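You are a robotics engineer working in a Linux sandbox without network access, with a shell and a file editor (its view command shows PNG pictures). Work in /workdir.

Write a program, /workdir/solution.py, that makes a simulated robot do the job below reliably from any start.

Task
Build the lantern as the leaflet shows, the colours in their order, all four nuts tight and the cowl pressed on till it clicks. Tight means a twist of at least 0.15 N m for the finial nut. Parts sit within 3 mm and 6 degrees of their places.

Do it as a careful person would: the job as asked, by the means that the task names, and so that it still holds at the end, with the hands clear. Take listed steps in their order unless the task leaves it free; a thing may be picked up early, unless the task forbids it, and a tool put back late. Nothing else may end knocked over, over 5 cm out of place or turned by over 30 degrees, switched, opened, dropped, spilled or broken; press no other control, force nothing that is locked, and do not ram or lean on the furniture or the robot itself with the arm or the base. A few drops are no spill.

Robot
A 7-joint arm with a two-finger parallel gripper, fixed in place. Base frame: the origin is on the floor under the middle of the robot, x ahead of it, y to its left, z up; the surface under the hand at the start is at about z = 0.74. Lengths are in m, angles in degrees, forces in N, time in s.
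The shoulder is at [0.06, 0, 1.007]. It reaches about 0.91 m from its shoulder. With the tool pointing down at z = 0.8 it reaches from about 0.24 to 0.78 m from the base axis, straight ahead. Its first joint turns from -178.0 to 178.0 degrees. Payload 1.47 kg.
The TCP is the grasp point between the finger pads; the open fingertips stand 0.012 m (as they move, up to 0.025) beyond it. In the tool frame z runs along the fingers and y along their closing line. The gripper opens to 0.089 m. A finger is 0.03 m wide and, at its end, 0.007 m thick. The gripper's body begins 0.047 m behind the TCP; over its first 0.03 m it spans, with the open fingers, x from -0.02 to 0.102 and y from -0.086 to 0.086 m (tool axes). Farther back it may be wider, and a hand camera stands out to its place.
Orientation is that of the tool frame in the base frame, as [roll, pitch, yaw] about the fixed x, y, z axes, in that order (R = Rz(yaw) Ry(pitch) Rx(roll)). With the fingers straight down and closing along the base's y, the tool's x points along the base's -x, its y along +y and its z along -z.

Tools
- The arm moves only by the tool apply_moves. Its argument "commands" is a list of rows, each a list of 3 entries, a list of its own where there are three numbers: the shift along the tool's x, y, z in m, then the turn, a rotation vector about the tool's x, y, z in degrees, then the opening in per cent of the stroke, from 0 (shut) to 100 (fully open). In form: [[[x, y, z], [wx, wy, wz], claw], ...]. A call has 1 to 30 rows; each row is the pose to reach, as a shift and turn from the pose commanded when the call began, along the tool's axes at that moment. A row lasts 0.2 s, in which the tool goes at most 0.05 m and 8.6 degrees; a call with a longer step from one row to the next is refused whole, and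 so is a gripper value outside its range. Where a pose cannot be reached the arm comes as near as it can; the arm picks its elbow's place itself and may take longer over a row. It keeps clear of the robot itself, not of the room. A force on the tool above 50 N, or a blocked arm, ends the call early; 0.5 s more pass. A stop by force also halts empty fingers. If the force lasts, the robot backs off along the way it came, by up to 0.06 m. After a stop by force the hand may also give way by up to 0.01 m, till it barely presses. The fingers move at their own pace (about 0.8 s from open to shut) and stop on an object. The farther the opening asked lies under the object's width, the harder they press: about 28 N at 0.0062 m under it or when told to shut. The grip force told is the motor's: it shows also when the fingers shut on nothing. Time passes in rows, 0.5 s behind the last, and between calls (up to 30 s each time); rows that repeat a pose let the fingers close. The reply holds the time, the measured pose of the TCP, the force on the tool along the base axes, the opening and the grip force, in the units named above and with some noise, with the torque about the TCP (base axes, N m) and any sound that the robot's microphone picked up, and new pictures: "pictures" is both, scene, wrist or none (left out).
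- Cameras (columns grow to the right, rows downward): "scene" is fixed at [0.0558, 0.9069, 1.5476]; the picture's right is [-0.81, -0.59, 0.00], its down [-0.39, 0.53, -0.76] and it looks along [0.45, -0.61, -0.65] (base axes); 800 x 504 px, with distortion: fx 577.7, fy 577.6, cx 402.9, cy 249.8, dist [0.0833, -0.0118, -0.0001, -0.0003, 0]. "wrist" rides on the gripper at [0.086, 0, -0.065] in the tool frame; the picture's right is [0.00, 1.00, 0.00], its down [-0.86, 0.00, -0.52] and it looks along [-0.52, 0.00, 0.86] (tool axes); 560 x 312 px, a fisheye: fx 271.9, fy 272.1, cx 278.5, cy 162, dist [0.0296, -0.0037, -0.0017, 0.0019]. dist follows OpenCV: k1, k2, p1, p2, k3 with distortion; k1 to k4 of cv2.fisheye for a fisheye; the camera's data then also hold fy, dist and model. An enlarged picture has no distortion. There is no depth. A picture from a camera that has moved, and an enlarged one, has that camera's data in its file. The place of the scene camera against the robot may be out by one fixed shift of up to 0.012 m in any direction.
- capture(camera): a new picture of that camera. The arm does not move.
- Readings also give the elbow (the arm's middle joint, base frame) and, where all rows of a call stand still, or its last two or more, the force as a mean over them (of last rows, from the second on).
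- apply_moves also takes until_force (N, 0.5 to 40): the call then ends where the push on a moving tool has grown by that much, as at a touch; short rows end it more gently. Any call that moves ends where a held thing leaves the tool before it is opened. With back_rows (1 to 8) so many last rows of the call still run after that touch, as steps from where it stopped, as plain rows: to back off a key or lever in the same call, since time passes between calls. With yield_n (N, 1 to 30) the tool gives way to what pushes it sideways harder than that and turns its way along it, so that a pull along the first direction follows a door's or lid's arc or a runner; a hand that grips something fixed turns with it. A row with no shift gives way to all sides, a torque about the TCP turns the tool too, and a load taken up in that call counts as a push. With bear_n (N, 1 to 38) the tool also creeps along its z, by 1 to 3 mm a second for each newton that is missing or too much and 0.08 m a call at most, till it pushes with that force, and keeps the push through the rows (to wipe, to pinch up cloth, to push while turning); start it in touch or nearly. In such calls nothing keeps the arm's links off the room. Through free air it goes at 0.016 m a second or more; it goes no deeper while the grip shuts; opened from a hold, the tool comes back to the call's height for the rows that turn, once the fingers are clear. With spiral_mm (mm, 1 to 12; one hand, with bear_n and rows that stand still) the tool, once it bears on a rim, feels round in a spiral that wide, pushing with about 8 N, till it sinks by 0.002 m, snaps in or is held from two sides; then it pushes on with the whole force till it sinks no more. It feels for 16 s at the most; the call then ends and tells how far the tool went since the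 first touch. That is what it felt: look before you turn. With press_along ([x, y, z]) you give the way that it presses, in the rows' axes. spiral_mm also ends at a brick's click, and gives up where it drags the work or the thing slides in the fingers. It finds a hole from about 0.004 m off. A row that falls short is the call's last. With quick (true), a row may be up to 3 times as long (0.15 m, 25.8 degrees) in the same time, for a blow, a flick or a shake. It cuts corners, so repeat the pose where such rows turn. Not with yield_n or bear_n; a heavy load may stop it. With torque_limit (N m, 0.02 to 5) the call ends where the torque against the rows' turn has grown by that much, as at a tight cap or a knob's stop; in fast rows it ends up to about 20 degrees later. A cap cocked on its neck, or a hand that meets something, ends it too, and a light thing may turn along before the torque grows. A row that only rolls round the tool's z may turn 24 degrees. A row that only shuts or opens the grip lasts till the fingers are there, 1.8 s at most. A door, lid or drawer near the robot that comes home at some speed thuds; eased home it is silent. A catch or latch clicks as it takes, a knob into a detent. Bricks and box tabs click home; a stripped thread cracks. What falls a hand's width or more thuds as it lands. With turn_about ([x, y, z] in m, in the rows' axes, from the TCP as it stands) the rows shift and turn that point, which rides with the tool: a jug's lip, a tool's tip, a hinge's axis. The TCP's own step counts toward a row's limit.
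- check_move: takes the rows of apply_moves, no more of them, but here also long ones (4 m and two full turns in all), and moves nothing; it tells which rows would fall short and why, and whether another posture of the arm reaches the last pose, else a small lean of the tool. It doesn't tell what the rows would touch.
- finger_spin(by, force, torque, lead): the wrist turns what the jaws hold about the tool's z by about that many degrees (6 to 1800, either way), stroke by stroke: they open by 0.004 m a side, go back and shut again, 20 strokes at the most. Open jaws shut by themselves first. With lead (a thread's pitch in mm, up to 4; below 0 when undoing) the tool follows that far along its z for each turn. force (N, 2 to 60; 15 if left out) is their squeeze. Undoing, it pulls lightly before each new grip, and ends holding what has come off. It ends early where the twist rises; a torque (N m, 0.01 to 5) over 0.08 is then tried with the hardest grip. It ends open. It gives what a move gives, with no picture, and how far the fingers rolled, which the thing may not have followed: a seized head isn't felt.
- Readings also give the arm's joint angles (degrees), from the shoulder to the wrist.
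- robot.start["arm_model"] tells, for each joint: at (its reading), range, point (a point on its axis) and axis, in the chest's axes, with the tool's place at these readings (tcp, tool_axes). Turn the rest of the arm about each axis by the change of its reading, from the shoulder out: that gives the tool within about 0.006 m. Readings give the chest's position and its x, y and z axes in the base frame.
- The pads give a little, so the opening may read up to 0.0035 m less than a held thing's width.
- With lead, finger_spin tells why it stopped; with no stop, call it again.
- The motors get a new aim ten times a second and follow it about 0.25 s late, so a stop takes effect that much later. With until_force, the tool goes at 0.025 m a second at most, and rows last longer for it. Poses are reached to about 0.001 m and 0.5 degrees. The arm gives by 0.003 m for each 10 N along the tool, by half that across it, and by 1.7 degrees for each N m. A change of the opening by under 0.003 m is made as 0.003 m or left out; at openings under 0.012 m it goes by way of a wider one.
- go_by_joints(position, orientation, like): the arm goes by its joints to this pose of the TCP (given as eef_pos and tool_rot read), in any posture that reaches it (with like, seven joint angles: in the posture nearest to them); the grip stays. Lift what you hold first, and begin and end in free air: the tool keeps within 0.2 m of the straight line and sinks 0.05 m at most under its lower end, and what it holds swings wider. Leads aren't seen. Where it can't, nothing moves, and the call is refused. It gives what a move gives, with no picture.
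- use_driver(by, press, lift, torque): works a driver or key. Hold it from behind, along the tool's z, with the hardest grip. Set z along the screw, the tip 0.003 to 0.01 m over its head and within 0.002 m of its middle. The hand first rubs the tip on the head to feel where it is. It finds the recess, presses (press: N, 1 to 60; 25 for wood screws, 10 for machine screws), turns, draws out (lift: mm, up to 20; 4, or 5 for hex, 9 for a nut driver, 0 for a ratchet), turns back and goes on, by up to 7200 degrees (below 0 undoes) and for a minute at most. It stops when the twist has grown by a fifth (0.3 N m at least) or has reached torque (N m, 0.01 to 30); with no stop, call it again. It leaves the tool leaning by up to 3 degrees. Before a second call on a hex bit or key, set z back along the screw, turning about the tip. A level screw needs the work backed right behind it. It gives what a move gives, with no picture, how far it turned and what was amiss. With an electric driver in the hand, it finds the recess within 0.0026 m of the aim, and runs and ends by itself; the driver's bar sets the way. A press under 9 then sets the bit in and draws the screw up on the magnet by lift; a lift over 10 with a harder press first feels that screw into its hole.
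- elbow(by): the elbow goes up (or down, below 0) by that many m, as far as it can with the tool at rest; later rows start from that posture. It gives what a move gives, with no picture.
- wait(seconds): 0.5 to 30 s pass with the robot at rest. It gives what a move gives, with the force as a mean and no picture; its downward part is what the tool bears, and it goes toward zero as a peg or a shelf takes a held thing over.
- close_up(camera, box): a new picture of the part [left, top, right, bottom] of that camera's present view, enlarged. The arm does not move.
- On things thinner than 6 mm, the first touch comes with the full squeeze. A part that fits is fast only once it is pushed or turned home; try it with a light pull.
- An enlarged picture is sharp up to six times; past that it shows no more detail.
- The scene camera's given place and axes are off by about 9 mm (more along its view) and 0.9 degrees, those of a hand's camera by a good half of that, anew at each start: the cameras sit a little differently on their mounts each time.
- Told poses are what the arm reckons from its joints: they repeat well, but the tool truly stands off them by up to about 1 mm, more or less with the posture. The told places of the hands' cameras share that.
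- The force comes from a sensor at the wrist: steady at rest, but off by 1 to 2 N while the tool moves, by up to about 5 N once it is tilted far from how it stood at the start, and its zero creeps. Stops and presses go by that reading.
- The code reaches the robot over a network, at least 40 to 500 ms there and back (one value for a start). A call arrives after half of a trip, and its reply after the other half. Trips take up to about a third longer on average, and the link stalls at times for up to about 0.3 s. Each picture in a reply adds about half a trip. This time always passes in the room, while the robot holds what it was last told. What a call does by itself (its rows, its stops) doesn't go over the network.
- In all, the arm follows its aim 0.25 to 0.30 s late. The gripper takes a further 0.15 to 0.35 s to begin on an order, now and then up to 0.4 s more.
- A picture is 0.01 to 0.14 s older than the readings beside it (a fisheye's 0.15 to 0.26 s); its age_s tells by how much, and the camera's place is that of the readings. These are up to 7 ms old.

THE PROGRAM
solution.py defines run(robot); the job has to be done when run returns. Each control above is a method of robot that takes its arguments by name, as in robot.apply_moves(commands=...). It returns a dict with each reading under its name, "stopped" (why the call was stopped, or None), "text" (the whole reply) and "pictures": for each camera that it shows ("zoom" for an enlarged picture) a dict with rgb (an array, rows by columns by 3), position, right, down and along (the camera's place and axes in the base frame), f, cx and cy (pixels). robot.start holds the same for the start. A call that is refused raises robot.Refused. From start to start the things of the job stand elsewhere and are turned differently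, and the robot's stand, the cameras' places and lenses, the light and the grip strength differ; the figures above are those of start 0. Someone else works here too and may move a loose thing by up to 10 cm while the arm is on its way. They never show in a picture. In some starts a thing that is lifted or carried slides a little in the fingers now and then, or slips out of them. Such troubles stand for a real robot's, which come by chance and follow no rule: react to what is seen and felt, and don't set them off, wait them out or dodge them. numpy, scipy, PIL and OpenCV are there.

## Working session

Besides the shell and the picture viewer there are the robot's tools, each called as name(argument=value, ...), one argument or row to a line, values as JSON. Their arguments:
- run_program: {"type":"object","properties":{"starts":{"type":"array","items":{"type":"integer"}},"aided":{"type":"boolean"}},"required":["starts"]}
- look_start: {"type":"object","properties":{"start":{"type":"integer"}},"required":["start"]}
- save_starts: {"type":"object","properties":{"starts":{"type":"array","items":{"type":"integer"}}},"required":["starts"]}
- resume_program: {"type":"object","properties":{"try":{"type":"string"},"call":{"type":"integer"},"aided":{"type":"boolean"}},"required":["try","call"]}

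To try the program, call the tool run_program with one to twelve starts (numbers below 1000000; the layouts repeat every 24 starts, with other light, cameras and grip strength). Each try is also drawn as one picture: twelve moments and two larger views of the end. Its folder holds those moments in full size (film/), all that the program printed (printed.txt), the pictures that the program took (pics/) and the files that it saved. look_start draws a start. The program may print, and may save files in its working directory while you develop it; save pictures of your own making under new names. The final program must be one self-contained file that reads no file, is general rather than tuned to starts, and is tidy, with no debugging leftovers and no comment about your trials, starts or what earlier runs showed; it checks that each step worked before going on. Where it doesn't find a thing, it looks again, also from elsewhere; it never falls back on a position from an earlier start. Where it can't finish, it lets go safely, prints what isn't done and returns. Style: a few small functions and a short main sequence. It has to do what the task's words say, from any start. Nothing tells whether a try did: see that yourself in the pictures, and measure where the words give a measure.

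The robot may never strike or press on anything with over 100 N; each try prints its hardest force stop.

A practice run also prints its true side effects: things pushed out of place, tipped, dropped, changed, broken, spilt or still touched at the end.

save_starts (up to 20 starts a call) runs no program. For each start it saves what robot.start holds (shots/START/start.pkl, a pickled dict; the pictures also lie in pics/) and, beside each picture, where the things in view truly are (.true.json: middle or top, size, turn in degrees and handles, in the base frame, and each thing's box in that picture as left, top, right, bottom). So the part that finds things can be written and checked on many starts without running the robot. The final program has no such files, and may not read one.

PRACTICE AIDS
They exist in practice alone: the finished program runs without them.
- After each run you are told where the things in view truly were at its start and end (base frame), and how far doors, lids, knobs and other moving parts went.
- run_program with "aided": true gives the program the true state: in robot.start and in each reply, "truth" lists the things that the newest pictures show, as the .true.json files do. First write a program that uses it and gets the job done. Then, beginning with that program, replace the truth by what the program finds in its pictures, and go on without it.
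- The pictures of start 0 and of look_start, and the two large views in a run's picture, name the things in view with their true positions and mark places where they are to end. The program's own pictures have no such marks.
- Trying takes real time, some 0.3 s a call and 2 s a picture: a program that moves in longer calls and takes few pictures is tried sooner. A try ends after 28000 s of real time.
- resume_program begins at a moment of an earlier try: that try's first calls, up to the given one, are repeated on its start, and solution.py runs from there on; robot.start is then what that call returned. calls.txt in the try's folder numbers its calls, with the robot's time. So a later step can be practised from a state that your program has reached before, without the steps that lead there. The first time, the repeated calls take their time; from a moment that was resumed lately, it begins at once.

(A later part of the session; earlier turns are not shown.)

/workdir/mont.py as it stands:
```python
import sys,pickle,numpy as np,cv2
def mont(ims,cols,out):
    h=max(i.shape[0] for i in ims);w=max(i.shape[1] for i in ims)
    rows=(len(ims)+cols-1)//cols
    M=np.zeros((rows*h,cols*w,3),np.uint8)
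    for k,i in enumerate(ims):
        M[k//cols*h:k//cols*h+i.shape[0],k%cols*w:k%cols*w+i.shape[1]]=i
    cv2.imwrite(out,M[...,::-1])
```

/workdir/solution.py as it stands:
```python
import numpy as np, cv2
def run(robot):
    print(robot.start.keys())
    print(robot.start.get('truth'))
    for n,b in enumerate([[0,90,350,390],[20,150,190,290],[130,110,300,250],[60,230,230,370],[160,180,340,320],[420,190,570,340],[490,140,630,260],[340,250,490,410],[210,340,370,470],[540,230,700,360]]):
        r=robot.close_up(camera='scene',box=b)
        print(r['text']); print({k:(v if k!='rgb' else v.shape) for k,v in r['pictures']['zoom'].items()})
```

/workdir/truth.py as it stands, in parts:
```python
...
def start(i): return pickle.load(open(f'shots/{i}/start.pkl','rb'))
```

View /workdir/v/m1.png

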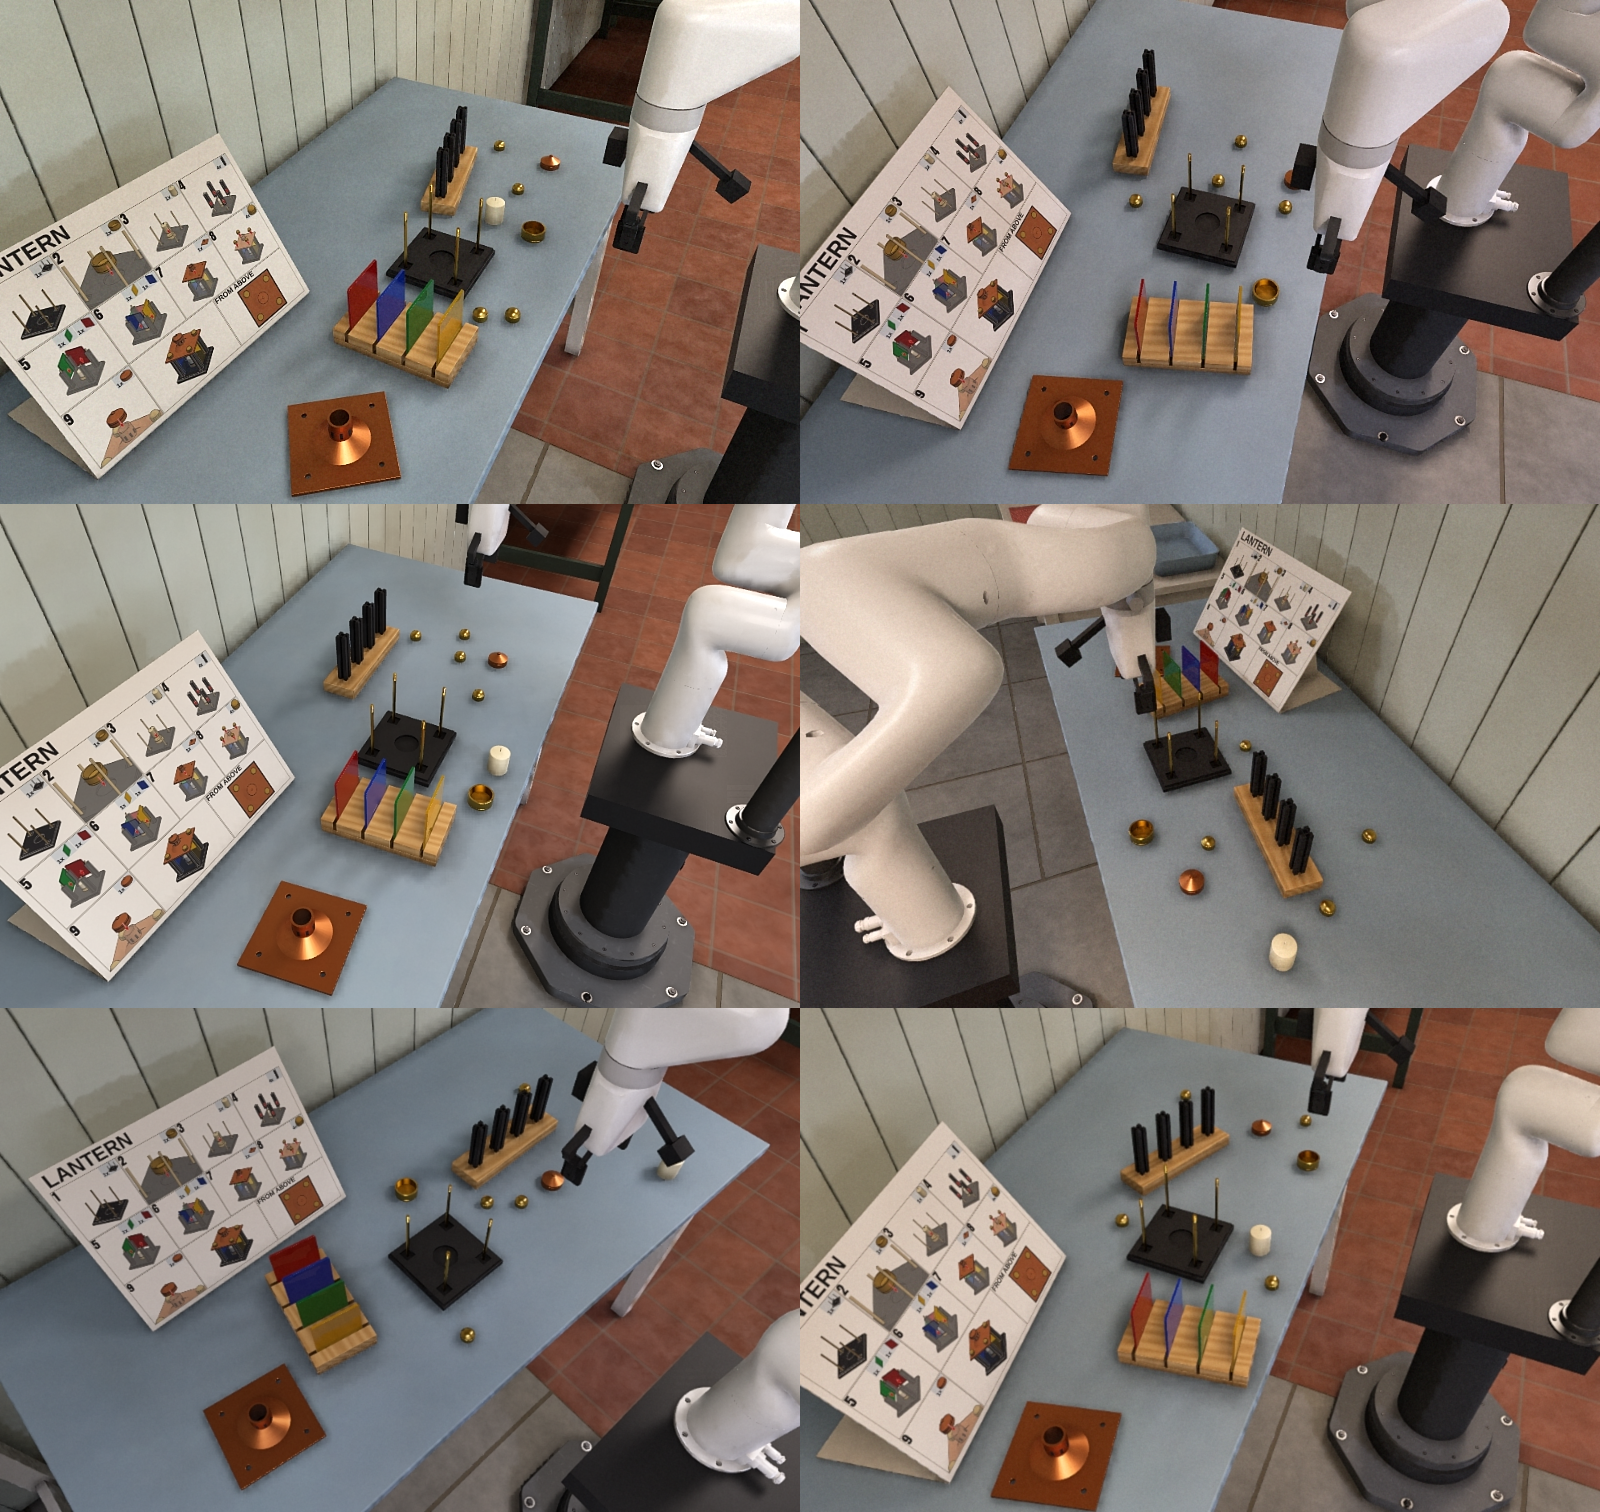

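View /workdir/v/m2.png

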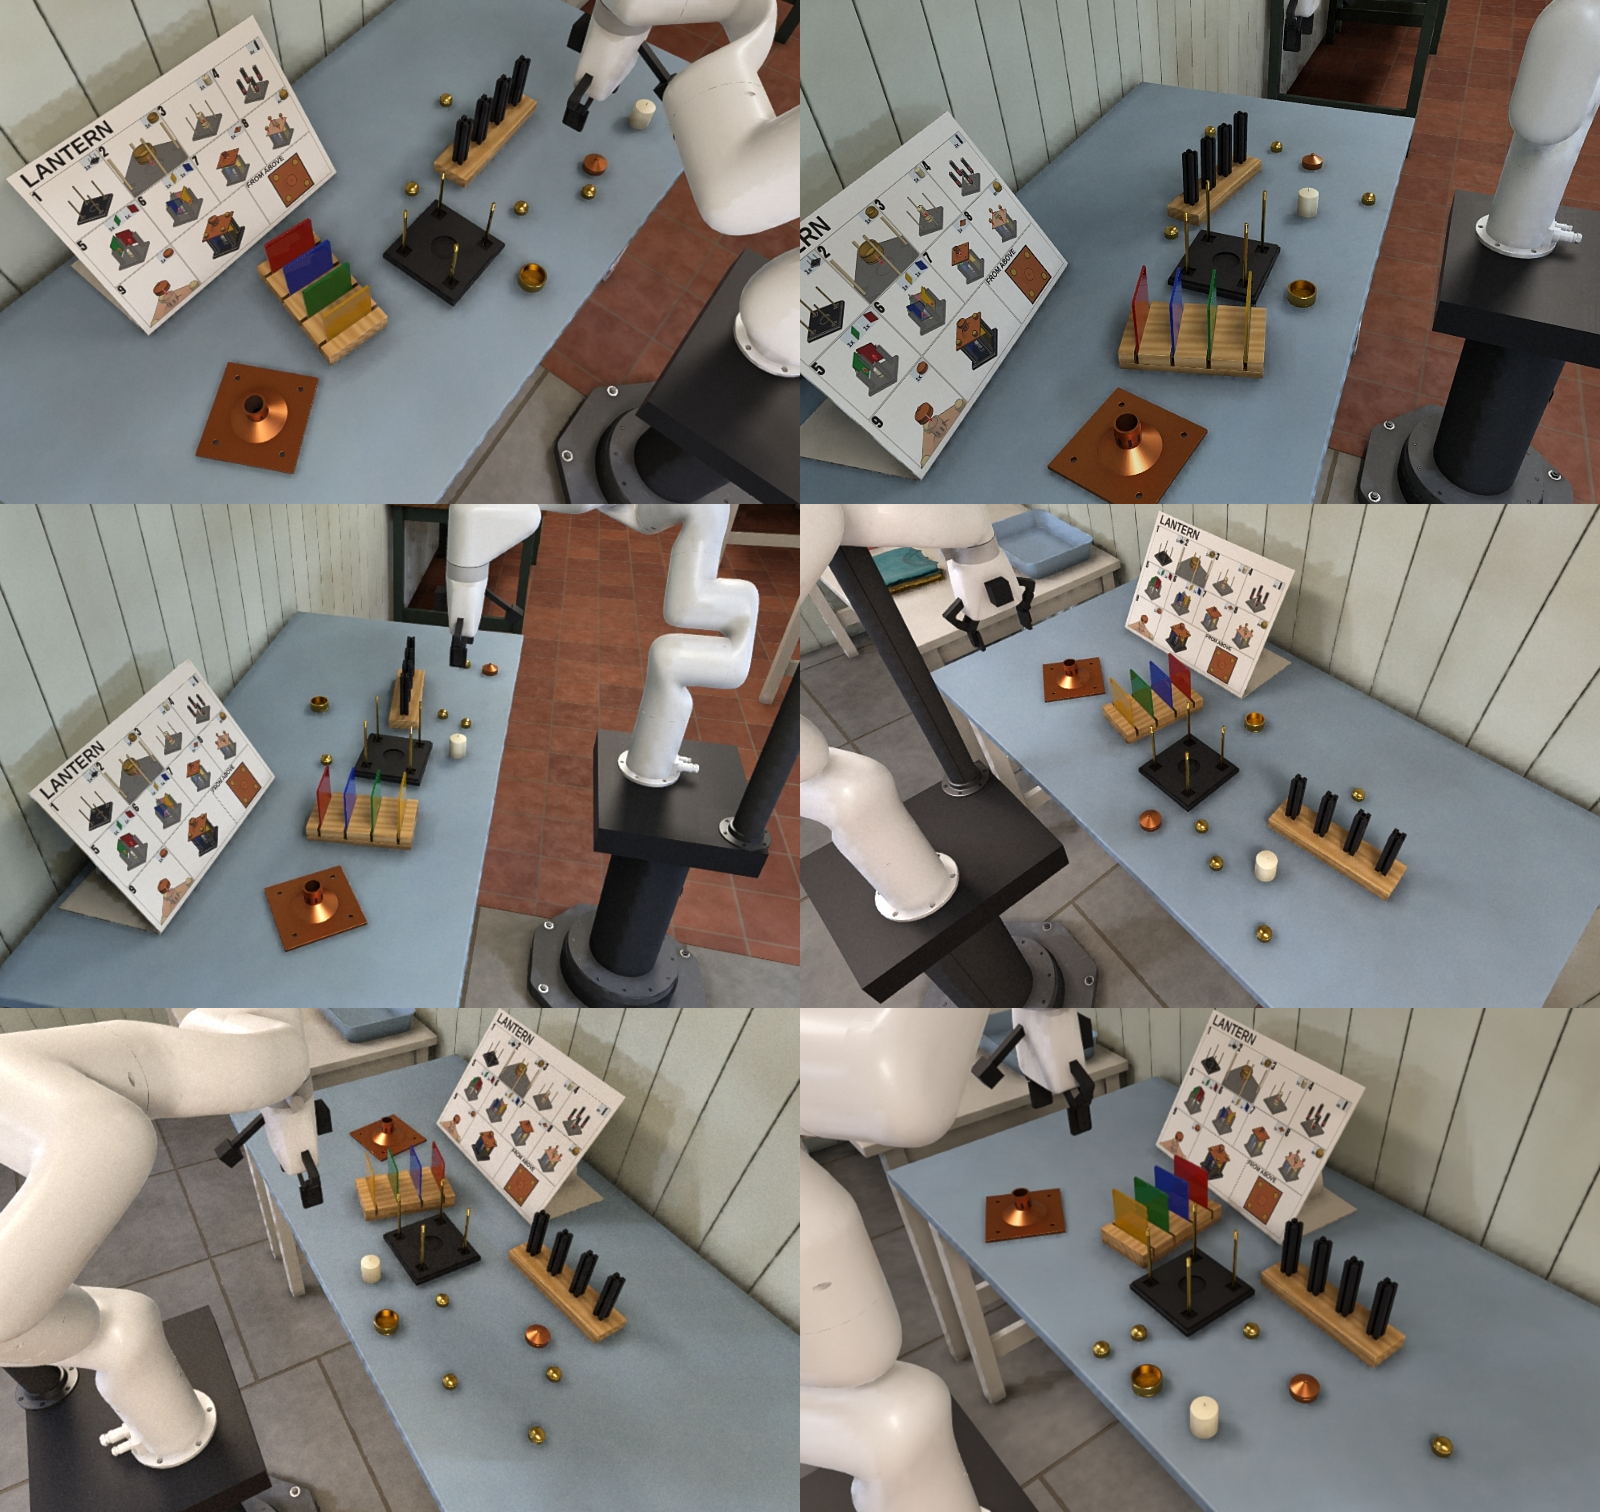

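```bash
cd /workdir; mkdir -p dev; cat > dev/core0.py <<'E'
import numpy as np, cv2, pickle
from scipy.spatial.transform import Rotation as Rot
def rot(v): return Rot.from_rotvec(v).as_matrix()
def down(yaw, tilt=0.0):
    "tool down, its x toward yaw (deg); tilt>0 swings the fingers toward the tool's +x"
    return rot([0,0,np.radians(yaw)])@np.diag([1.,-1,-1])@rot([0,np.radians(tilt),0])
class Arm:
    def __init__(s,robot):
        s.robot=robot; s.note(robot.start); s.claw=100.0; s.log=[]
    def note(s,r):
        s.r=r; s.p=np.array(r['eef_pos']); s.R=Rot.from_euler('xyz',r['tool_rot'],degrees=True).as_matrix(); s.q=np.array(r['joint angles']); return r
    def show(s,tag=''):
        r=s.r; print(tag,'t',r['t'],r['eef_pos'],r['tool_rot'],'F',r['wrist_force'],'T',r['torque'],'w',r['width'],r['finger_force'],'q',r['joint angles'],r['stopped'])
    def go(s,p,R=None,step=0.04,turn=8.0,claw=None,hold=1,**kw):
        if claw is not None: s.claw=claw
        R=s.R if R is None else R
        while True:
            d=s.R.T@(np.array(p)-s.p); w=Rot.from_matrix(s.R.T@R).as_rotvec(degrees=True)
            n=int(max(1,np.ceil(np.linalg.norm(d)/step),np.ceil(np.linalg.norm(w)/turn)))
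            rows=[[(d*k/n).tolist(),(w*k/n).tolist(),s.claw] for k in range(1,n+1)]
            rows+=rows[-1:]*hold
            r=s.note(s.robot.apply_moves(commands=rows[:30],**kw))
            if n<=30 or r['stopped']: return r
    def grip(s,claw):
        s.claw=claw
        return s.note(s.robot.apply_moves(commands=[[[0,0,0],[0,0,0],claw]]))
    def snap(s,cam='wrist',box=None,tag=''):
        r=s.robot.capture(camera=cam) if box is None else s.robot.close_up(camera=cam,box=[int(b) for b in box])
        pic=dict(r['pictures']['zoom' if box is not None else cam]); pic.update(p=s.p.copy(),R=s.R.copy(),q=s.q.copy(),tag=tag,cam=cam,width=s.r['width'])
        s.log.append(pic); return pic
    def save(s): pickle.dump(s.log,open('log.pkl','wb'))
def project(c,P):
    P=np.atleast_2d(P)-c['position']; X=P@np.array([c['right'],c['down'],c['along']]).T
    a=X[:,:2]/X[:,2:]; r=np.linalg.norm(a,axis=1,keepdims=True)+1e-12
    if c.get('model')=='fisheye':
        t=np.arctan2(np.linalg.norm(X[:,:2],axis=1,keepdims=True),X[:,2:]); k=c['dist']
        a=X[:,:2]/(np.linalg.norm(X[:,:2],axis=1,keepdims=True)+1e-12)*t*(1+k[0]*t**2+k[1]*t**4+k[2]*t**6+k[3]*t**8)
    elif c.get('model')=='radial':
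        k=c['dist']; a=a*(1+k[0]*r**2+k[1]*r**4+k[4]*r**6)
    return a*[c['f'],c.get('fy',c['f'])]+[c['cx'],c['cy']]
def ray(c,uv):
    a=(np.atleast_2d(uv)-[c['cx'],c['cy']])/[c['f'],c.get('fy',c['f'])]
    rd=np.linalg.norm(a,axis=1,keepdims=True)+1e-12; t=rd.copy()
    if c.get('model')=='fisheye':
        k=c['dist']
        for _ in range(10): t=rd/(1+k[0]*t**2+k[1]*t**4+k[2]*t**6+k[3]*t**8)
        X=np.c_[a/rd*np.sin(t),np.cos(t)]
    else:
        if c.get('model')=='radial':
            k=c['dist']
            for _ in range(10): t=rd/(1+k[0]*t**2+k[1]*t**4+k[4]*t**6)
        X=np.c_[a/rd*t,np.ones(len(a))]
    D=X@np.array([c['right'],c['down'],c['along']]); return D/np.linalg.norm(D,axis=1,keepdims=True)
def onplane(c,uv,z):
    D=ray(c,uv); return c['position']+D*((z-c['position'][2])/D[:,2:])
def wristcam(arm):
    c=dict(arm.robot.start['pictures']['wrist']); s=arm.robot.start
    R0=Rot.from_euler('xyz',s['tool_rot'],degrees=True).as_matrix(); M=arm.R@R0.T
    c['position']=arm.p+M@(c['position']-np.array(s['eef_pos']))
    for k in('right','down','along'): c[k]=M@c[k]
    return c
def boxof(c,P,m=0):
    uv=project(c,P); h,w=c['rgb'].shape[:2]
    return [max(0,uv[:,0].min()-m),max(0,uv[:,1].min()-m),min(w,uv[:,0].max()+m),min(h,uv[:,1].max()+m)]
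def cube(c,h): return np.array(c)+np.array([[a,b,d] for a in(-1,1) for b in(-1,1) for d in(-1,1)])*h
E
cat > dev/e1.py <<'E'
def run(robot):
    a=Arm(robot); sc=robot.start['pictures']['scene']
    B=onplane(sc,[492,287],0.755)[0]; print('base',B)
    for yaw,h,back in [(200,0.98,0.03),(270,0.98,0.03),(0,0.98,0.03),(90,0.98,0.03),(150,0.98,0.03),(90,0.93,0.0)]:
        R=down(yaw); p=B+R[:,0]*back; p[2]=h
        a.go(p,R); a.show(yaw); a.go(p,R); a.show(yaw)
        c=a.snap(tag='base')
        a.snap(box=boxof(c,cube([B[0],B[1],0.81],[.075,.075,.07])),tag='base')
        a.snap(box=boxof(c,cube([B[0],B[1],0.75],[.075,.075,.01])),tag='base')
        a.snap('scene',box=boxof(sc,cube(a.p+[0,0,.08],[.1,.1,.12])),tag='hand')
    a.save()
E
cat dev/core0.py dev/e1.py > solution.py
```

```text
(no output)
```

run_program(
  starts=[6],
)

```text
start 6: the program ran to its end; ended at 32 s after 36 calls; force stops 0; side effects: none; picture: runs/004_start6/film.png
truly, at the start (base frame, m): candle socket middle [0.425, -0.143, 0.75], turned 89.0 degrees; votive candle middle [0.338, 0.088, 0.767], turned 63.0 degrees; corner post middle [0.588, -0.039, 0.818], turned -98.0 degrees; blue pane middle [0.49, 0.289, 0.802], turned -101.0 degrees; corner post middle [0.579, -0.099, 0.818], turned -98.0 degrees; yellow pane middle [0.392, 0.309, 0.802], turned -101.0 degrees; corner post middle [0.571, -0.158, 0.818], turned -98.0 degrees; red pane middle [0.539, 0.279, 0.802], turned -101.0 degrees; corner post middle [0.562, -0.217, 0.818], turned -98.0 degrees; green pane middle [0.441, 0.299, 0.802], turned -101.0 degrees; lantern roof middle [0.488, 0.477, 0.766], turned -69.0 degrees; finial nut middle [0.382, 0.186, 0.749], turned 70.0 degrees; finial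 nut middle [0.389, 0.018, 0.749], turned -5.0 degrees; finial nut middle [0.727, 0.115, 0.749], turned 124.0 degrees; finial nut middle [0.362, -0.201, 0.749], turned -17.0 degrees; chimney cowl middle [0.375, -0.041, 0.753], turned 36.0 degrees
truly, at the end (base frame, m): candle socket middle [0.425, -0.143, 0.75], turned 89.0 degrees; votive candle middle [0.338, 0.088, 0.767], turned 63.0 degrees; corner post middle [0.588, -0.039, 0.818], turned -98.0 degrees; blue pane middle [0.49, 0.289, 0.802], turned -101.0 degrees; corner post middle [0.579, -0.099, 0.818], turned -98.0 degrees; yellow pane middle [0.392, 0.309, 0.802], turned -101.0 degrees; corner post middle [0.571, -0.158, 0.818], turned -98.0 degrees; red pane middle [0.539, 0.279, 0.802], turned -101.0 degrees; corner post middle [0.562, -0.217, 0.818], turned -98.0 degrees; green pane middle [0.441, 0.299, 0.802], turned -101.0 degrees; lantern roof middle [0.488, 0.477, 0.766], turned -69.0 degrees; finial nut middle [0.382, 0.186, 0.749], turned 70.0 degrees; finial nut middle [0.389, 0.018, 0.749], turned -5.0 degrees; finial nut middle [0.727, 0.115, 0.749], turned 124.0 degrees; finial nut middle [0.362, -0.201, 0.749], turned -17.0 degrees; chimney cowl middle [0.375, -0.041, 0.753], turned 36.0 degrees
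base [0.4895054  0.10833591 0.755     ]
200 t 2.5 [0.4617, 0.0985, 0.9798] [179.9, 0.1, -160.0] F [-0.2, -0.1, 0.0] T [0.01, -0.03, -0.01] w 0.0888 0.1 q [-25.7, -14.0, 36.6, 126.6, 9.2, 65.0, 166.1] None
200 t 3.6 [0.4608, 0.0969, 0.9796] [179.9, 0.1, -160.0] F [-0.3, -0.2, 0.0] T [0.02, -0.05, 0.0] w 0.0888 0.0 q [-25.7, -14.2, 36.4, 126.8, 9.4, 65.0, 165.8] None
270 t 7.8 [0.4897, 0.0788, 0.9807] [-180.0, -0.2, -90.1] F [-0.4, 0.3, -0.3] T [-0.04, -0.06, 0.0] w 0.0888 0.1 q [-19.9, -7.6, 29.0, 121.9, 3.8, 64.8, 97.4] None
270 t 8.9 [0.4895, 0.0781, 0.9797] [-180.0, -0.2, -90.2] F [0.0, 0.2, -0.2] T [-0.03, 0.0, 0.0] w 0.0888 0.1 q [-19.9, -7.7, 29.0, 122.2, 3.8, 64.6, 97.4] None
0 t 13.6 [0.5194, 0.1092, 0.9798] [179.9, 0.1, 0.3] F [0.0, -0.1, 0.3] T [0.02, -0.01, 0.0] w 0.0888 0.1 q [-13.8, 0.1, 27.2, 114.6, -0.1, 65.4, 13.2] None
0 t 14.8 [0.5196, 0.1075, 0.98] [179.9, 0.1, 0.2] F [-0.2, -0.1, -0.3] T [0.01, -0.03, 0.0] w 0.0888 0.0 q [-13.9, 0.1, 27.1, 114.7, -0.1, 65.3, 13.1] None
90 t 19.5 [0.4899, 0.1386, 0.9804] [180.0, -0.4, 89.9] F [0.2, -0.2, -0.4] T [0.02, 0.04, -0.01] w 0.0888 0.1 q [-8.8, -4.4, 25.8, 119.2, 2.5, 64.7, -74.0] None
90 t 20.7 [0.4889, 0.1387, 0.9804] [179.9, 0.0, 89.8] F [0.0, 0.0, -0.2] T [0.0, 0.0, 0.0] w 0.0888 0.0 q [-8.7, -4.6, 25.9, 119.3, 2.2, 64.7, -73.6] None
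150 t 24.6 [0.4638, 0.1233, 0.9797] [-180.0, -0.1, 150.1] F [0.0, -0.1, 0.2] T [0.02, 0.01, 0.0] w 0.0888 0.0 q [-8.9, -10.3, 24.3, 124.9, 4.8, 64.6, -137.0] None
150 t 25.8 [0.4639, 0.1232, 0.9796] [-180.0, -0.1, 150.0] F [0.3, -0.1, 0.0] T [0.01, 0.04, 0.0] w 0.0888 0.0 q [-8.9, -10.3, 24.3, 124.9, 4.7, 64.7, -136.9] None
90 t 29.7 [0.4895, 0.1075, 0.9303] [180.0, 0.1, 90.1] F [-0.2, -0.2, 0.1] T [0.03, -0.02, 0.0] w 0.0888 0.2 q [-12.7, -3.0, 26.5, 126.3, 1.5, 56.5, -77.2] None
90 t 30.9 [0.4892, 0.1088, 0.9304] [180.0, 0.1, 89.7] F [-0.2, -0.1, 0.0] T [0.01, -0.03, 0.0] w 0.0888 0.1 q [-12.6, -3.0, 26.6, 126.3, 1.5, 56.5, -76.6] None
```

```bash
cd /workdir; ls runs/004_start6; cat > show.py <<'E'
import sys,pickle,numpy as np,cv2
from mont import mont
L=pickle.load(open(f'runs/{sys.argv[1]}/log.pkl','rb'))
idx=eval(sys.argv[2]); cols=int(sys.argv[3]) if len(sys.argv)>3 else 2
sc=float(sys.argv[4]) if len(sys.argv)>4 else 1
g=float(sys.argv[5]) if len(sys.argv)>5 else 1
ims=[]
for i in idx:
    im=np.ascontiguousarray((255*(L[i]['rgb']/255)**g).astype(np.uint8))
    if sc!=1: im=cv2.resize(im,None,fx=sc,fy=sc,interpolation=cv2.INTER_AREA if sc<1 else cv2.INTER_CUBIC)
    cv2.putText(im,f"{i} {L[i].get('tag','')}",(3,14),0,0.5,(255,255,0),1); ims.append(im)
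mont(ims,cols,'v/m1.png')
E
python3 show.py 004_start6 "[0,1,2,3,8,9,10,11,20,21,22,23]" 4 0.7 0.7; python3 -c "
import pickle
L=pickle.load(open('runs/004_start6/log.pkl','rb'))
for l in L[:4]: print({k:(v if k!='rgb' else v.shape) for k,v in l.items() if k not in 'R q'})"
```

```text
calls.txt
film
film.png
log.pkl
pics
printed.txt
solution.py
{'position': array([0.3794, 0.0672, 1.0443]), 'right': array([-3.415e-01,  9.399e-01,  6.000e-04]), 'down': array([0.8036, 0.2917, 0.5189]), 'along': array([ 0.4876,  0.1776, -0.8548]), 'f': 271.9, 'cx': 278.5, 'cy': 162.0, 'fy': 272.1, 'dist': array([ 0.0296, -0.0037, -0.0017,  0.0019]), 'model': 'fisheye', 'age_s': 0.205, 'rgb': (312, 560, 3), 'p': array([0.4608, 0.0969, 0.9796]), 'tag': 'base', 'cam': 'wrist', 'width': 0.0888}
{'position': array([0.3795, 0.0672, 1.0443]), 'right': array([-3.416e-01,  9.399e-01,  6.000e-04]), 'down': array([0.8035, 0.2917, 0.519 ]), 'along': array([ 0.4876,  0.1777, -0.8548]), 'f': 538.9, 'cx': 244.3, 'cy': 318.6, 'age_s': 0.201, 'rgb': (560, 560, 3), 'p': array([0.4608, 0.0969, 0.9796]), 'tag': 'base', 'cam': 'wrist', 'width': 0.0888}
{'position': array([0.3795, 0.0672, 1.0443]), 'right': array([-3.417e-01,  9.398e-01,  6.000e-04]), 'down': array([0.8035, 0.2918, 0.519 ]), 'along': array([ 0.4876,  0.1777, -0.8548]), 'f': 825.6, 'cx': 260.0, 'cy': 458.9, 'age_s': 0.217, 'rgb': (560, 560, 3), 'p': array([0.4608, 0.0969, 0.9796]), 'tag': 'base', 'cam': 'wrist', 'width': 0.0888}
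{'position': array([-0.1257,  0.7269,  1.4196]), 'right': array([-0.5826, -0.8128,  0.    ]), 'down': array([-0.4604,  0.33  , -0.8241]), 'along': array([ 0.6698, -0.4801, -0.5665]), 'f': 1383.8, 'cx': 113.3, 'cy': 511.1, 'age_s': 0.13, 'rgb': (506, 800, 3), 'p': array([0.4608, 0.0969, 0.9796]), 'tag': 'hand', 'cam': 'scene', 'width': 0.0888}
```

View /workdir/v/m1.png

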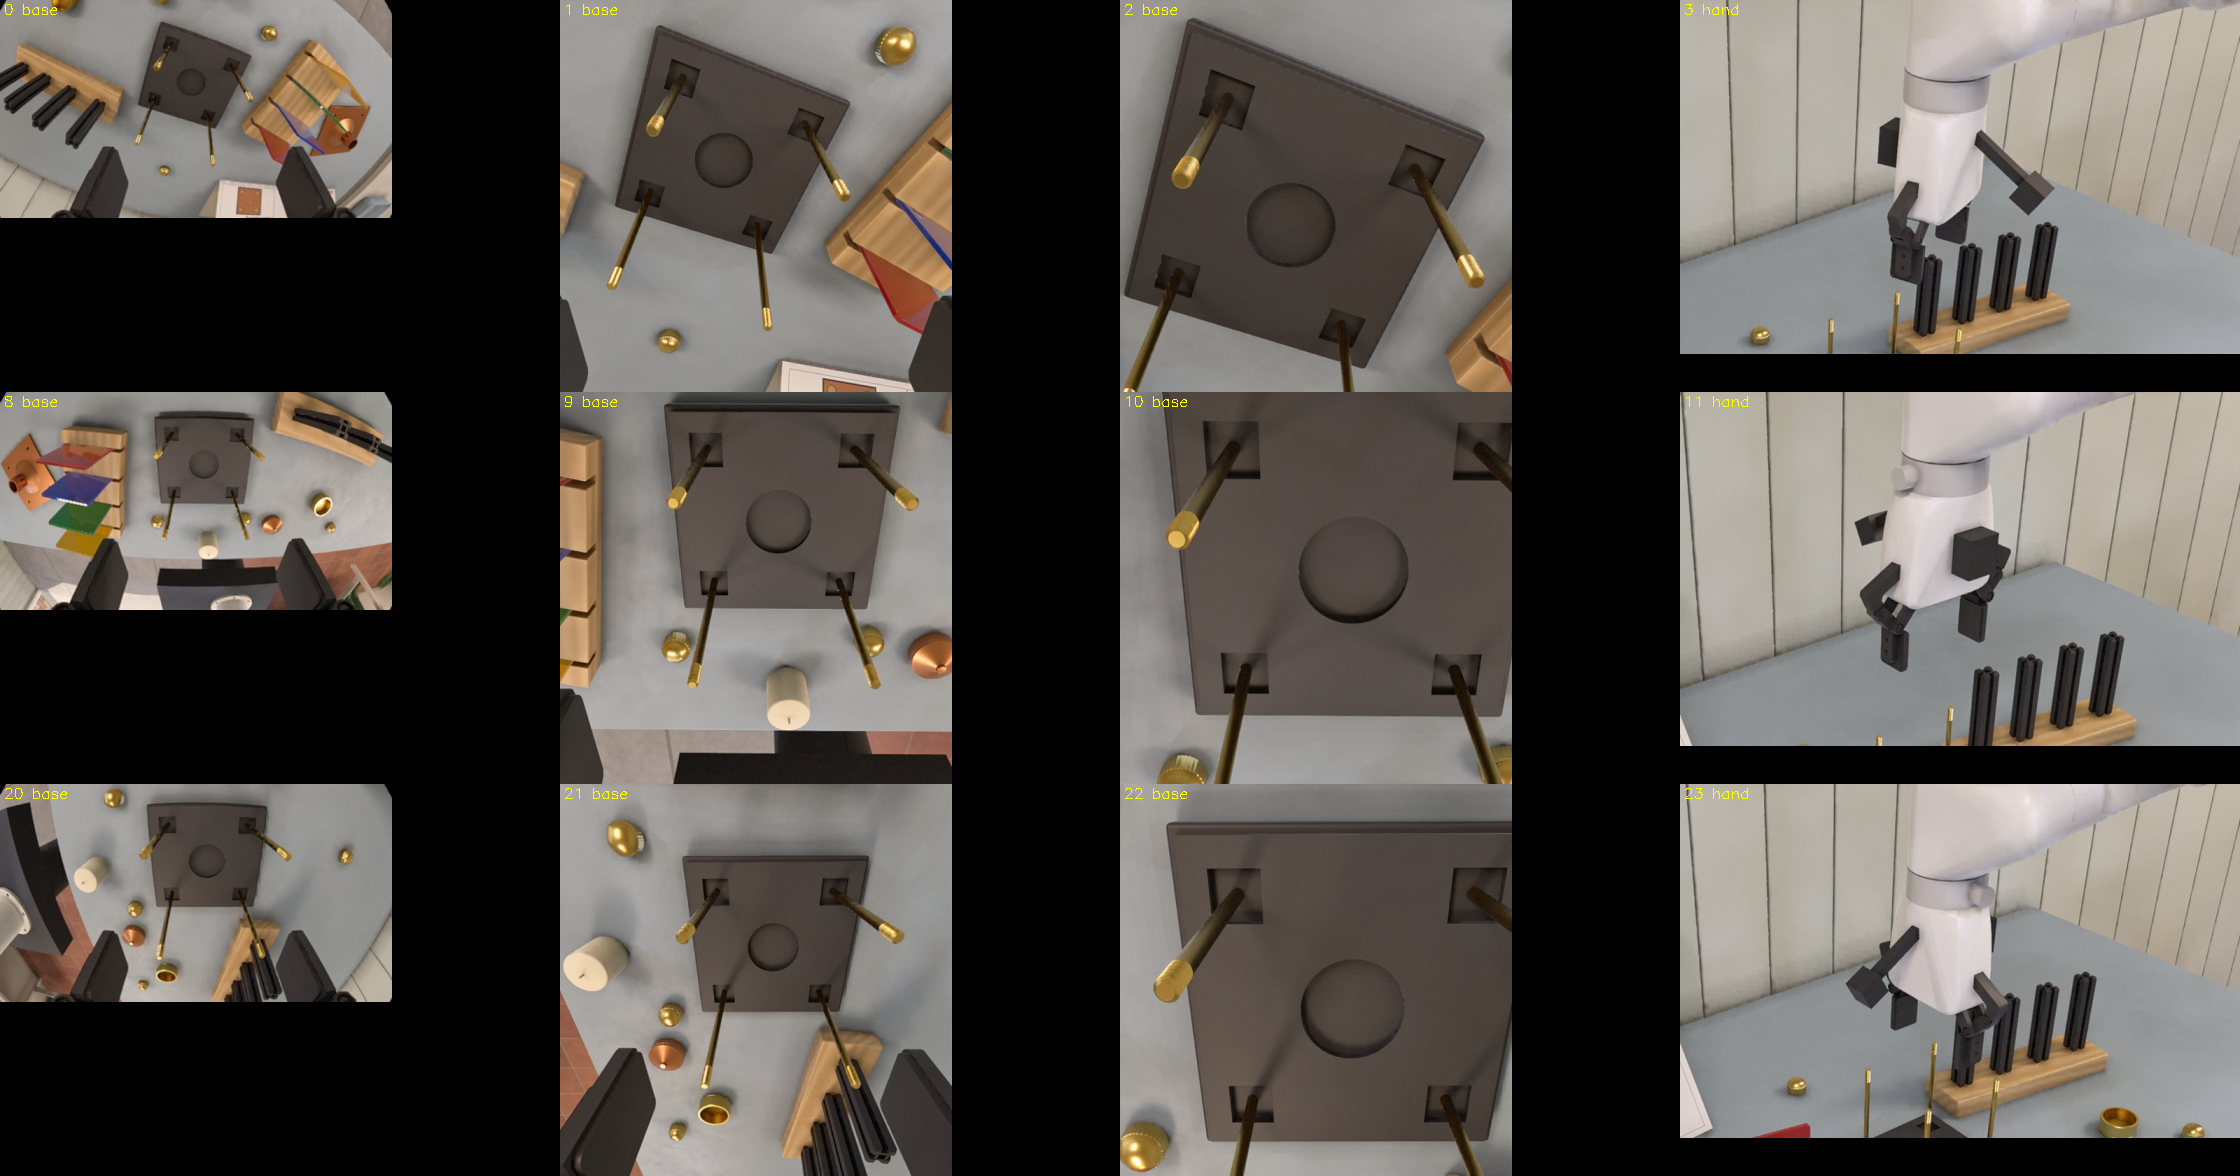

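```bash
cd /workdir; cat > dev/e2.py <<'E'
def run(robot):
    a=Arm(robot); sc=robot.start['pictures']['scene']
    R=down(270); p=np.array([0.47,-0.3,0.9])
    def e(tag,p): print(tag,'t',a.r['t'],np.round((a.p-p)*1e3,1),np.round(Rot.from_matrix(a.R@R.T).as_rotvec(degrees=True),2),a.r['wrist_force'],a.r['stopped'])
    a.go([0.45,-0.3,1.0],R); a.go(p,R); e('go',p)
    for i in range(3): a.note(robot.wait(seconds=0.5)); e('wait',p)
    for i in range(3): a.go(a.p,a.R,hold=2); e('zero',p)
    for i in range(5):
        a.go(p,R,hold=2); e('corr',p)
        a.note(robot.wait(seconds=0.5)); e('   wait',p)
    for i in range(6):
        q=a.p.copy(); a.go(q+[0.0003,0,0],a.R,hold=2); e('small',q)
    for i in range(6):
        q=a.p.copy(); a.go(q+[0,0,-0.01],a.R,hold=2); e('down',q)
    print(a.r['text'])
    for claw in (100,75,50,25,0):
        a.go([0.47,-0.3,0.78],R,claw=claw,hold=5)
        a.go([0.47,-0.3,0.74],R,step=0.002,until_force=3); a.show(claw)
        if claw==100: print(a.r['text'])
        a.note(robot.wait(seconds=0.5)); a.show('  ')
        q=a.p.copy(); a.go(q+[0,0,0.02],a.R,hold=2); e('up',q)
        a.snap(box=[130,120,430,312],tag='fingers')
    a.go([0.47,-0.3,0.95],R,claw=100)
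    for name,c,h,yaw in [('post',[0.571,-0.158,0.87],[.015,.015,.01],262),('socket',[0.425,-0.143,0.75],[.025,.025,.012],270),('nut',[0.362,-0.201,0.749],[.014,.014,.011],270),('cowl',[0.375,-0.041,0.753],[.023,.023,.015],270),('candle',[0.338,0.088,0.767],[.02,.02,.03],270),('pane',[0.441,0.299,0.83],[.02,.05,.03],259),('roof',[0.488,0.477,0.766],[.08,.08,.02],270)]:
        for y,back in ((yaw,-0.07),(yaw+90,0.0)):
            R=down(y); p=np.array(c)+R[:,0]*back; p[2]=max(c[2]+h[2]+0.06,0.9)
            a.go([*a.p[:2],0.96]); a.go([*p[:2],0.96],R); a.go(p,R)
            a.snap(box=boxof(wristcam(a),cube(c,h)),tag=name)
    a.save()
E
cat dev/core0.py dev/e2.py > solution.py
```

```text
(no output)
```

run_program(
  starts=[6],
)

```text
start 6: the program ran to its end; ended at 172 s after 112 calls; force stops 0; side effects: none; picture: runs/005_start6/film.png
truly, at the start (base frame, m): candle socket middle [0.425, -0.143, 0.75], turned 89.0 degrees; votive candle middle [0.338, 0.088, 0.767], turned 63.0 degrees; corner post middle [0.588, -0.039, 0.818], turned -98.0 degrees; blue pane middle [0.49, 0.289, 0.802], turned -101.0 degrees; corner post middle [0.579, -0.099, 0.818], turned -98.0 degrees; yellow pane middle [0.392, 0.309, 0.802], turned -101.0 degrees; corner post middle [0.571, -0.158, 0.818], turned -98.0 degrees; red pane middle [0.539, 0.279, 0.802], turned -101.0 degrees; corner post middle [0.562, -0.217, 0.818], turned -98.0 degrees; green pane middle [0.441, 0.299, 0.802], turned -101.0 degrees; lantern roof middle [0.488, 0.477, 0.766], turned -69.0 degrees; finial nut middle [0.382, 0.186, 0.749], turned 70.0 degrees; finial nut middle [0.389, 0.018, 0.749], turned -5.0 degrees; finial nut middle [0.727, 0.115, 0.749],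 turned 124.0 degrees; finial nut middle [0.362, -0.201, 0.749], turned -17.0 degrees; chimney cowl middle [0.375, -0.041, 0.753], turned 36.0 degrees
truly, at the end (base frame, m): candle socket middle [0.425, -0.143, 0.75], turned 89.0 degrees; votive candle middle [0.338, 0.088, 0.767], turned 63.0 degrees; corner post middle [0.588, -0.039, 0.818], turned -98.0 degrees; blue pane middle [0.49, 0.289, 0.802], turned -101.0 degrees; corner post middle [0.579, -0.099, 0.818], turned -98.0 degrees; yellow pane middle [0.392, 0.309, 0.802], turned -101.0 degrees; corner post middle [0.571, -0.158, 0.818], turned -98.0 degrees; red pane middle [0.539, 0.279, 0.802], turned -101.0 degrees; corner post middle [0.562, -0.217, 0.818], turned -98.0 degrees; green pane middle [0.441, 0.299, 0.802], turned -101.0 degrees; lantern roof middle [0.488, 0.477, 0.766], turned -69.0 degrees; finial nut middle [0.382, 0.186, 0.749], turned 70.0 degrees; finial nut middle [0.389, 0.018, 0.749], turned -5.0 degrees; finial nut middle [0.727, 0.115, 0.749], turned 124.0 degrees; finial nut middle [0.362, -0.201, 0.749], turned -17.0 degrees; chimney cowl middle [0.375, -0.041, 0.753], turned 36.0 degrees

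stopped in row 16: the force on the tool changed by as much as was asked; the commanded pose now lies on the row's line, as far along as the tool got
   t 49.1 [0.4701, -0.3, 0.7522] [-179.8, 0.0, -90.0] F [-0.3, 0.0, 0.3] T [0.01, -0.01, 0.0] w 0.0888 0.1 q [-40.8, 27.2, 4.5, 119.9, -3.7, 32.9, 56.4] None
up t 50.4 [ 0.   0.3 19.7] [-0.  -0.2  0. ] [-0.1, 0.1, 0.1] None
75 t 56.0 [0.4699, -0.3002, 0.7594] [179.6, -0.1, -90.0] F [-0.4, 0.2, 1.1] T [-0.02, -0.02, 0.01] w 0.0668 0.1 q [-40.0, 26.4, 3.9, 119.5, -3.7, 34.5, 56.6] stopped in row 13: the force on the tool changed by as much as was asked; the commanded pose now lies on the row's line, as far along as the tool got
   t 57.2 [0.4701, -0.3001, 0.7594] [179.5, -0.2, -90.0] F [-0.3, 0.0, 0.7] T [0.0, -0.04, 0.01] w 0.0668 0.1 q [-40.0, 26.4, 3.9, 119.5, -3.8, 34.5, 56.7] None
up t 58.6 [-0.5  0.4 19.7] [-0.2  0.5 -0. ] [-0.1, -0.2, 0.0] None
50 t 63.7 [0.4702, -0.3004, 0.7635] [-179.8, 0.0, -90.0] F [-0.3, 0.4, 0.9] T [-0.03, -0.02, -0.01] w 0.044 0.5 q [-40.1, 25.7, 3.9, 119.9, -2.9, 34.4, 55.8] stopped in row 10: the force on the tool changed by as much as was asked; the commanded pose now lies on the row's line, as far along as the tool got
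   t 64.9 [0.4702, -0.3004, 0.7635] [-179.8, 0.0, -90.0] F [0.0, 0.1, 0.5] T [0.0, 0.01, -0.01] w 0.044 0.2 q [-40.1, 25.7, 3.9, 119.9, -2.8, 34.3, 55.8] None
up t 66.3 [-0.6  0.2 20.3] [-0.1 -0.2  0. ] [0.1, 0.0, 0.2] None
25 t 71.2 [0.4706, -0.3004, 0.7651] [179.8, 0.2, -90.0] F [-0.2, 0.3, 0.2] T [-0.04, -0.02, 0.0] w 0.022 0.0 q [-39.7, 25.7, 3.6, 119.3, -2.6, 35.3, 55.6] stopped in row 10: the force on the tool changed by as much as was asked; the commanded pose now lies on the row's line, as far along as the tool got
   t 72.5 [0.4706, -0.3004, 0.7651] [179.8, 0.2, -90.0] F [-0.2, 0.4, -0.1] T [-0.06, -0.04, 0.0] w 0.022 0.1 q [-39.8, 25.7, 3.6, 119.3, -2.6, 35.3, 55.6] None
up t 73.8 [-0.6  0.3 19.5] [0.2 0.2 0. ] [-0.2, 0.0, 0.0] None
0 t 79.0 [0.4702, -0.2998, 0.7639] [-179.8, 0.0, -90.0] F [-0.2, 0.0, 0.7] T [0.02, 0.0, 0.0] w 0.0 22.7 q [-39.4, 25.5, 3.3, 120.0, -2.3, 34.4, 55.5] stopped in row 11: the force on the tool changed by as much as was asked; the commanded pose now lies on the row's line, as far along as the tool got
   t 80.2 [0.4703, -0.2998, 0.764] [-179.8, 0.0, -90.0] F [-0.2, -0.2, 0.6] T [0.04, -0.02, -0.01] w 0.0 22.4 q [-39.4, 25.5, 3.3, 120.0, -2.3, 34.4, 55.5] None
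up t 81.5 [ 0.   0.  20.2] [-0.1 -0.2  0. ] [0.1, 0.0, -0.1] None
```

```bash
cd /workdir; head -42 runs/005_start6/printed.txt | cut -c1-160; python3 show.py 005_start6 "[5,6,7,8,9,10,11,12,13,14,15,16,17,18,2]" 5 0.7 0.7
```

```text
go t 4.8 [-0.7  0.4 -0.1] [ 0.1 -0.  -0.1] [-0.1, -0.1, 0.1] None
wait t 6.1 [-0.7  0.4  0.3] [ 0.1 -0.1 -0.1] [-0.2, -0.1, -0.4] None
wait t 7.3 [-0.7  0.4  0.3] [ 0.1 -0.1 -0.1] [-0.2, -0.2, -0.1] None
wait t 8.5 [-0.7  0.4  0.3] [ 0.1 -0.1 -0.1] [-0.1, -0.3, -0.1] None
zero t 9.9 [-0.7  0.4  0.3] [ 0.1 -0.1 -0.1] [-0.3, -0.3, -0.3] None
zero t 11.2 [-0.7  0.4  0.3] [ 0.1 -0.1 -0.1] [-0.1, -0.3, -0.2] None
zero t 12.6 [-0.7  0.4  0.3] [ 0.1 -0.1 -0.1] [0.1, -0.4, -0.2] None
corr t 13.9 [0.2 0.2 0.3] [-0.3  0.2 -0.1] [0.2, -0.1, 0.1] None
   wait t 15.2 [0.2 0.2 0.3] [-0.3  0.2 -0.1] [0.1, 0.0, 0.3] None
corr t 16.5 [ 0.1 -0.2 -0.5] [ 0.1 -0.1  0.4] [-0.1, 0.2, 0.2] None
   wait t 17.8 [ 0.2 -0.2 -0.5] [ 0.1 -0.1  0.4] [-0.1, 0.2, -0.2] None
corr t 19.1 [ 0.2 -0.3  0.3] [ 0.1 -0.1 -0.1] [0.0, -0.1, -0.1] None
   wait t 20.3 [ 0.2 -0.3  0.3] [ 0.1 -0.1 -0.1] [0.0, 0.0, -0.1] None
corr t 21.7 [-0.6  0.2  0.4] [ 0.   0.6 -0.1] [-0.2, -0.1, 0.1] None
   wait t 22.9 [-0.6  0.3  0.4] [ 0.   0.6 -0.1] [-0.2, -0.1, 0.1] None
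corr t 24.3 [ 0.  -0.4 -0.8] [ 0.1 -0.1 -0.1] [0.2, -0.2, 0.2] None
   wait t 25.5 [ 0.  -0.3 -0.8] [ 0.1 -0.1 -0.1] [-0.2, 0.1, -0.2] None
small t 26.9 [ 0.  -0.1  0. ] [ 0.1 -0.1 -0.1] [0.2, 0.2, 0.1] None
small t 28.2 [1.3 0.3 0.1] [ 0.1 -0.1 -0.1] [-0.4, -0.1, -0.4] None
small t 29.6 [0. 0. 0.] [ 0.1 -0.1 -0.1] [-0.2, 0.4, -0.2] None
small t 30.9 [0. 0. 0.] [ 0.1 -0.1 -0.1] [-0.2, 0.1, -0.2] None
small t 32.3 [0. 0. 0.] [ 0.1 -0.1 -0.1] [-0.2, 0.3, -0.2] None
small t 33.7 [ 0.9 -0.6  0.3] [ 0.1 -0.1 -0.1] [-0.1, 0.0, -0.2] None
down t 35.0 [  0.3   1.1 -10. ] [ 0.1 -0.1 -0.1] [-0.1, 0.2, 0.3] None
down t 36.4 [ -0.7  -0.9 -10.2] [ 0.1 -0.1 -0.1] [0.0, 0.1, 0.0] None
down t 37.8 [  0.3  -0.1 -10.1] [ 0.1 -0.1 -0.1] [-0.2, 0.1, 0.1] None
down t 39.1 [ -0.4   0.6 -10. ] [ 0.1 -0.1 -0.1] [0.0, 0.0, 0.0] None
down t 40.5 [  0.1  -0.1 -10.1] [ 0.1 -0.1 -0.1] [0.1, -0.2, 0.1] None
down t 41.8 [ 0.7 -0.4 -9.4] [ 0.1 -0.1 -0.1] [0.0, 0.1, 0.1] None
t: 41.8
eef_pos: [0.4725, -0.3005, 0.8398]
tool_rot: [-179.9, 0.1, -90.1]
wrist_force: [0.0, 0.1, 0.1]
mean force: [0.09, 0.02, -0.03]
torque: [0.0, 0.0, 0.0]
width: 0.0888
finger_force: 0.1
joint angles: [-39.2, 17.1, 3.3, 117.6, -1.2, 45.4, 54.8]
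elbow: [0.167, -0.0839, 1.272]
joints allow a turn about the tool's z of: [130.0, -270.0]
chest position: [-0.0001, 0.0, 1.007]
chest axes: [[1.0, 0.0, 0.0], [0.0, 1.0, 0.0], [0.0, 0.0, 1.0]]
```

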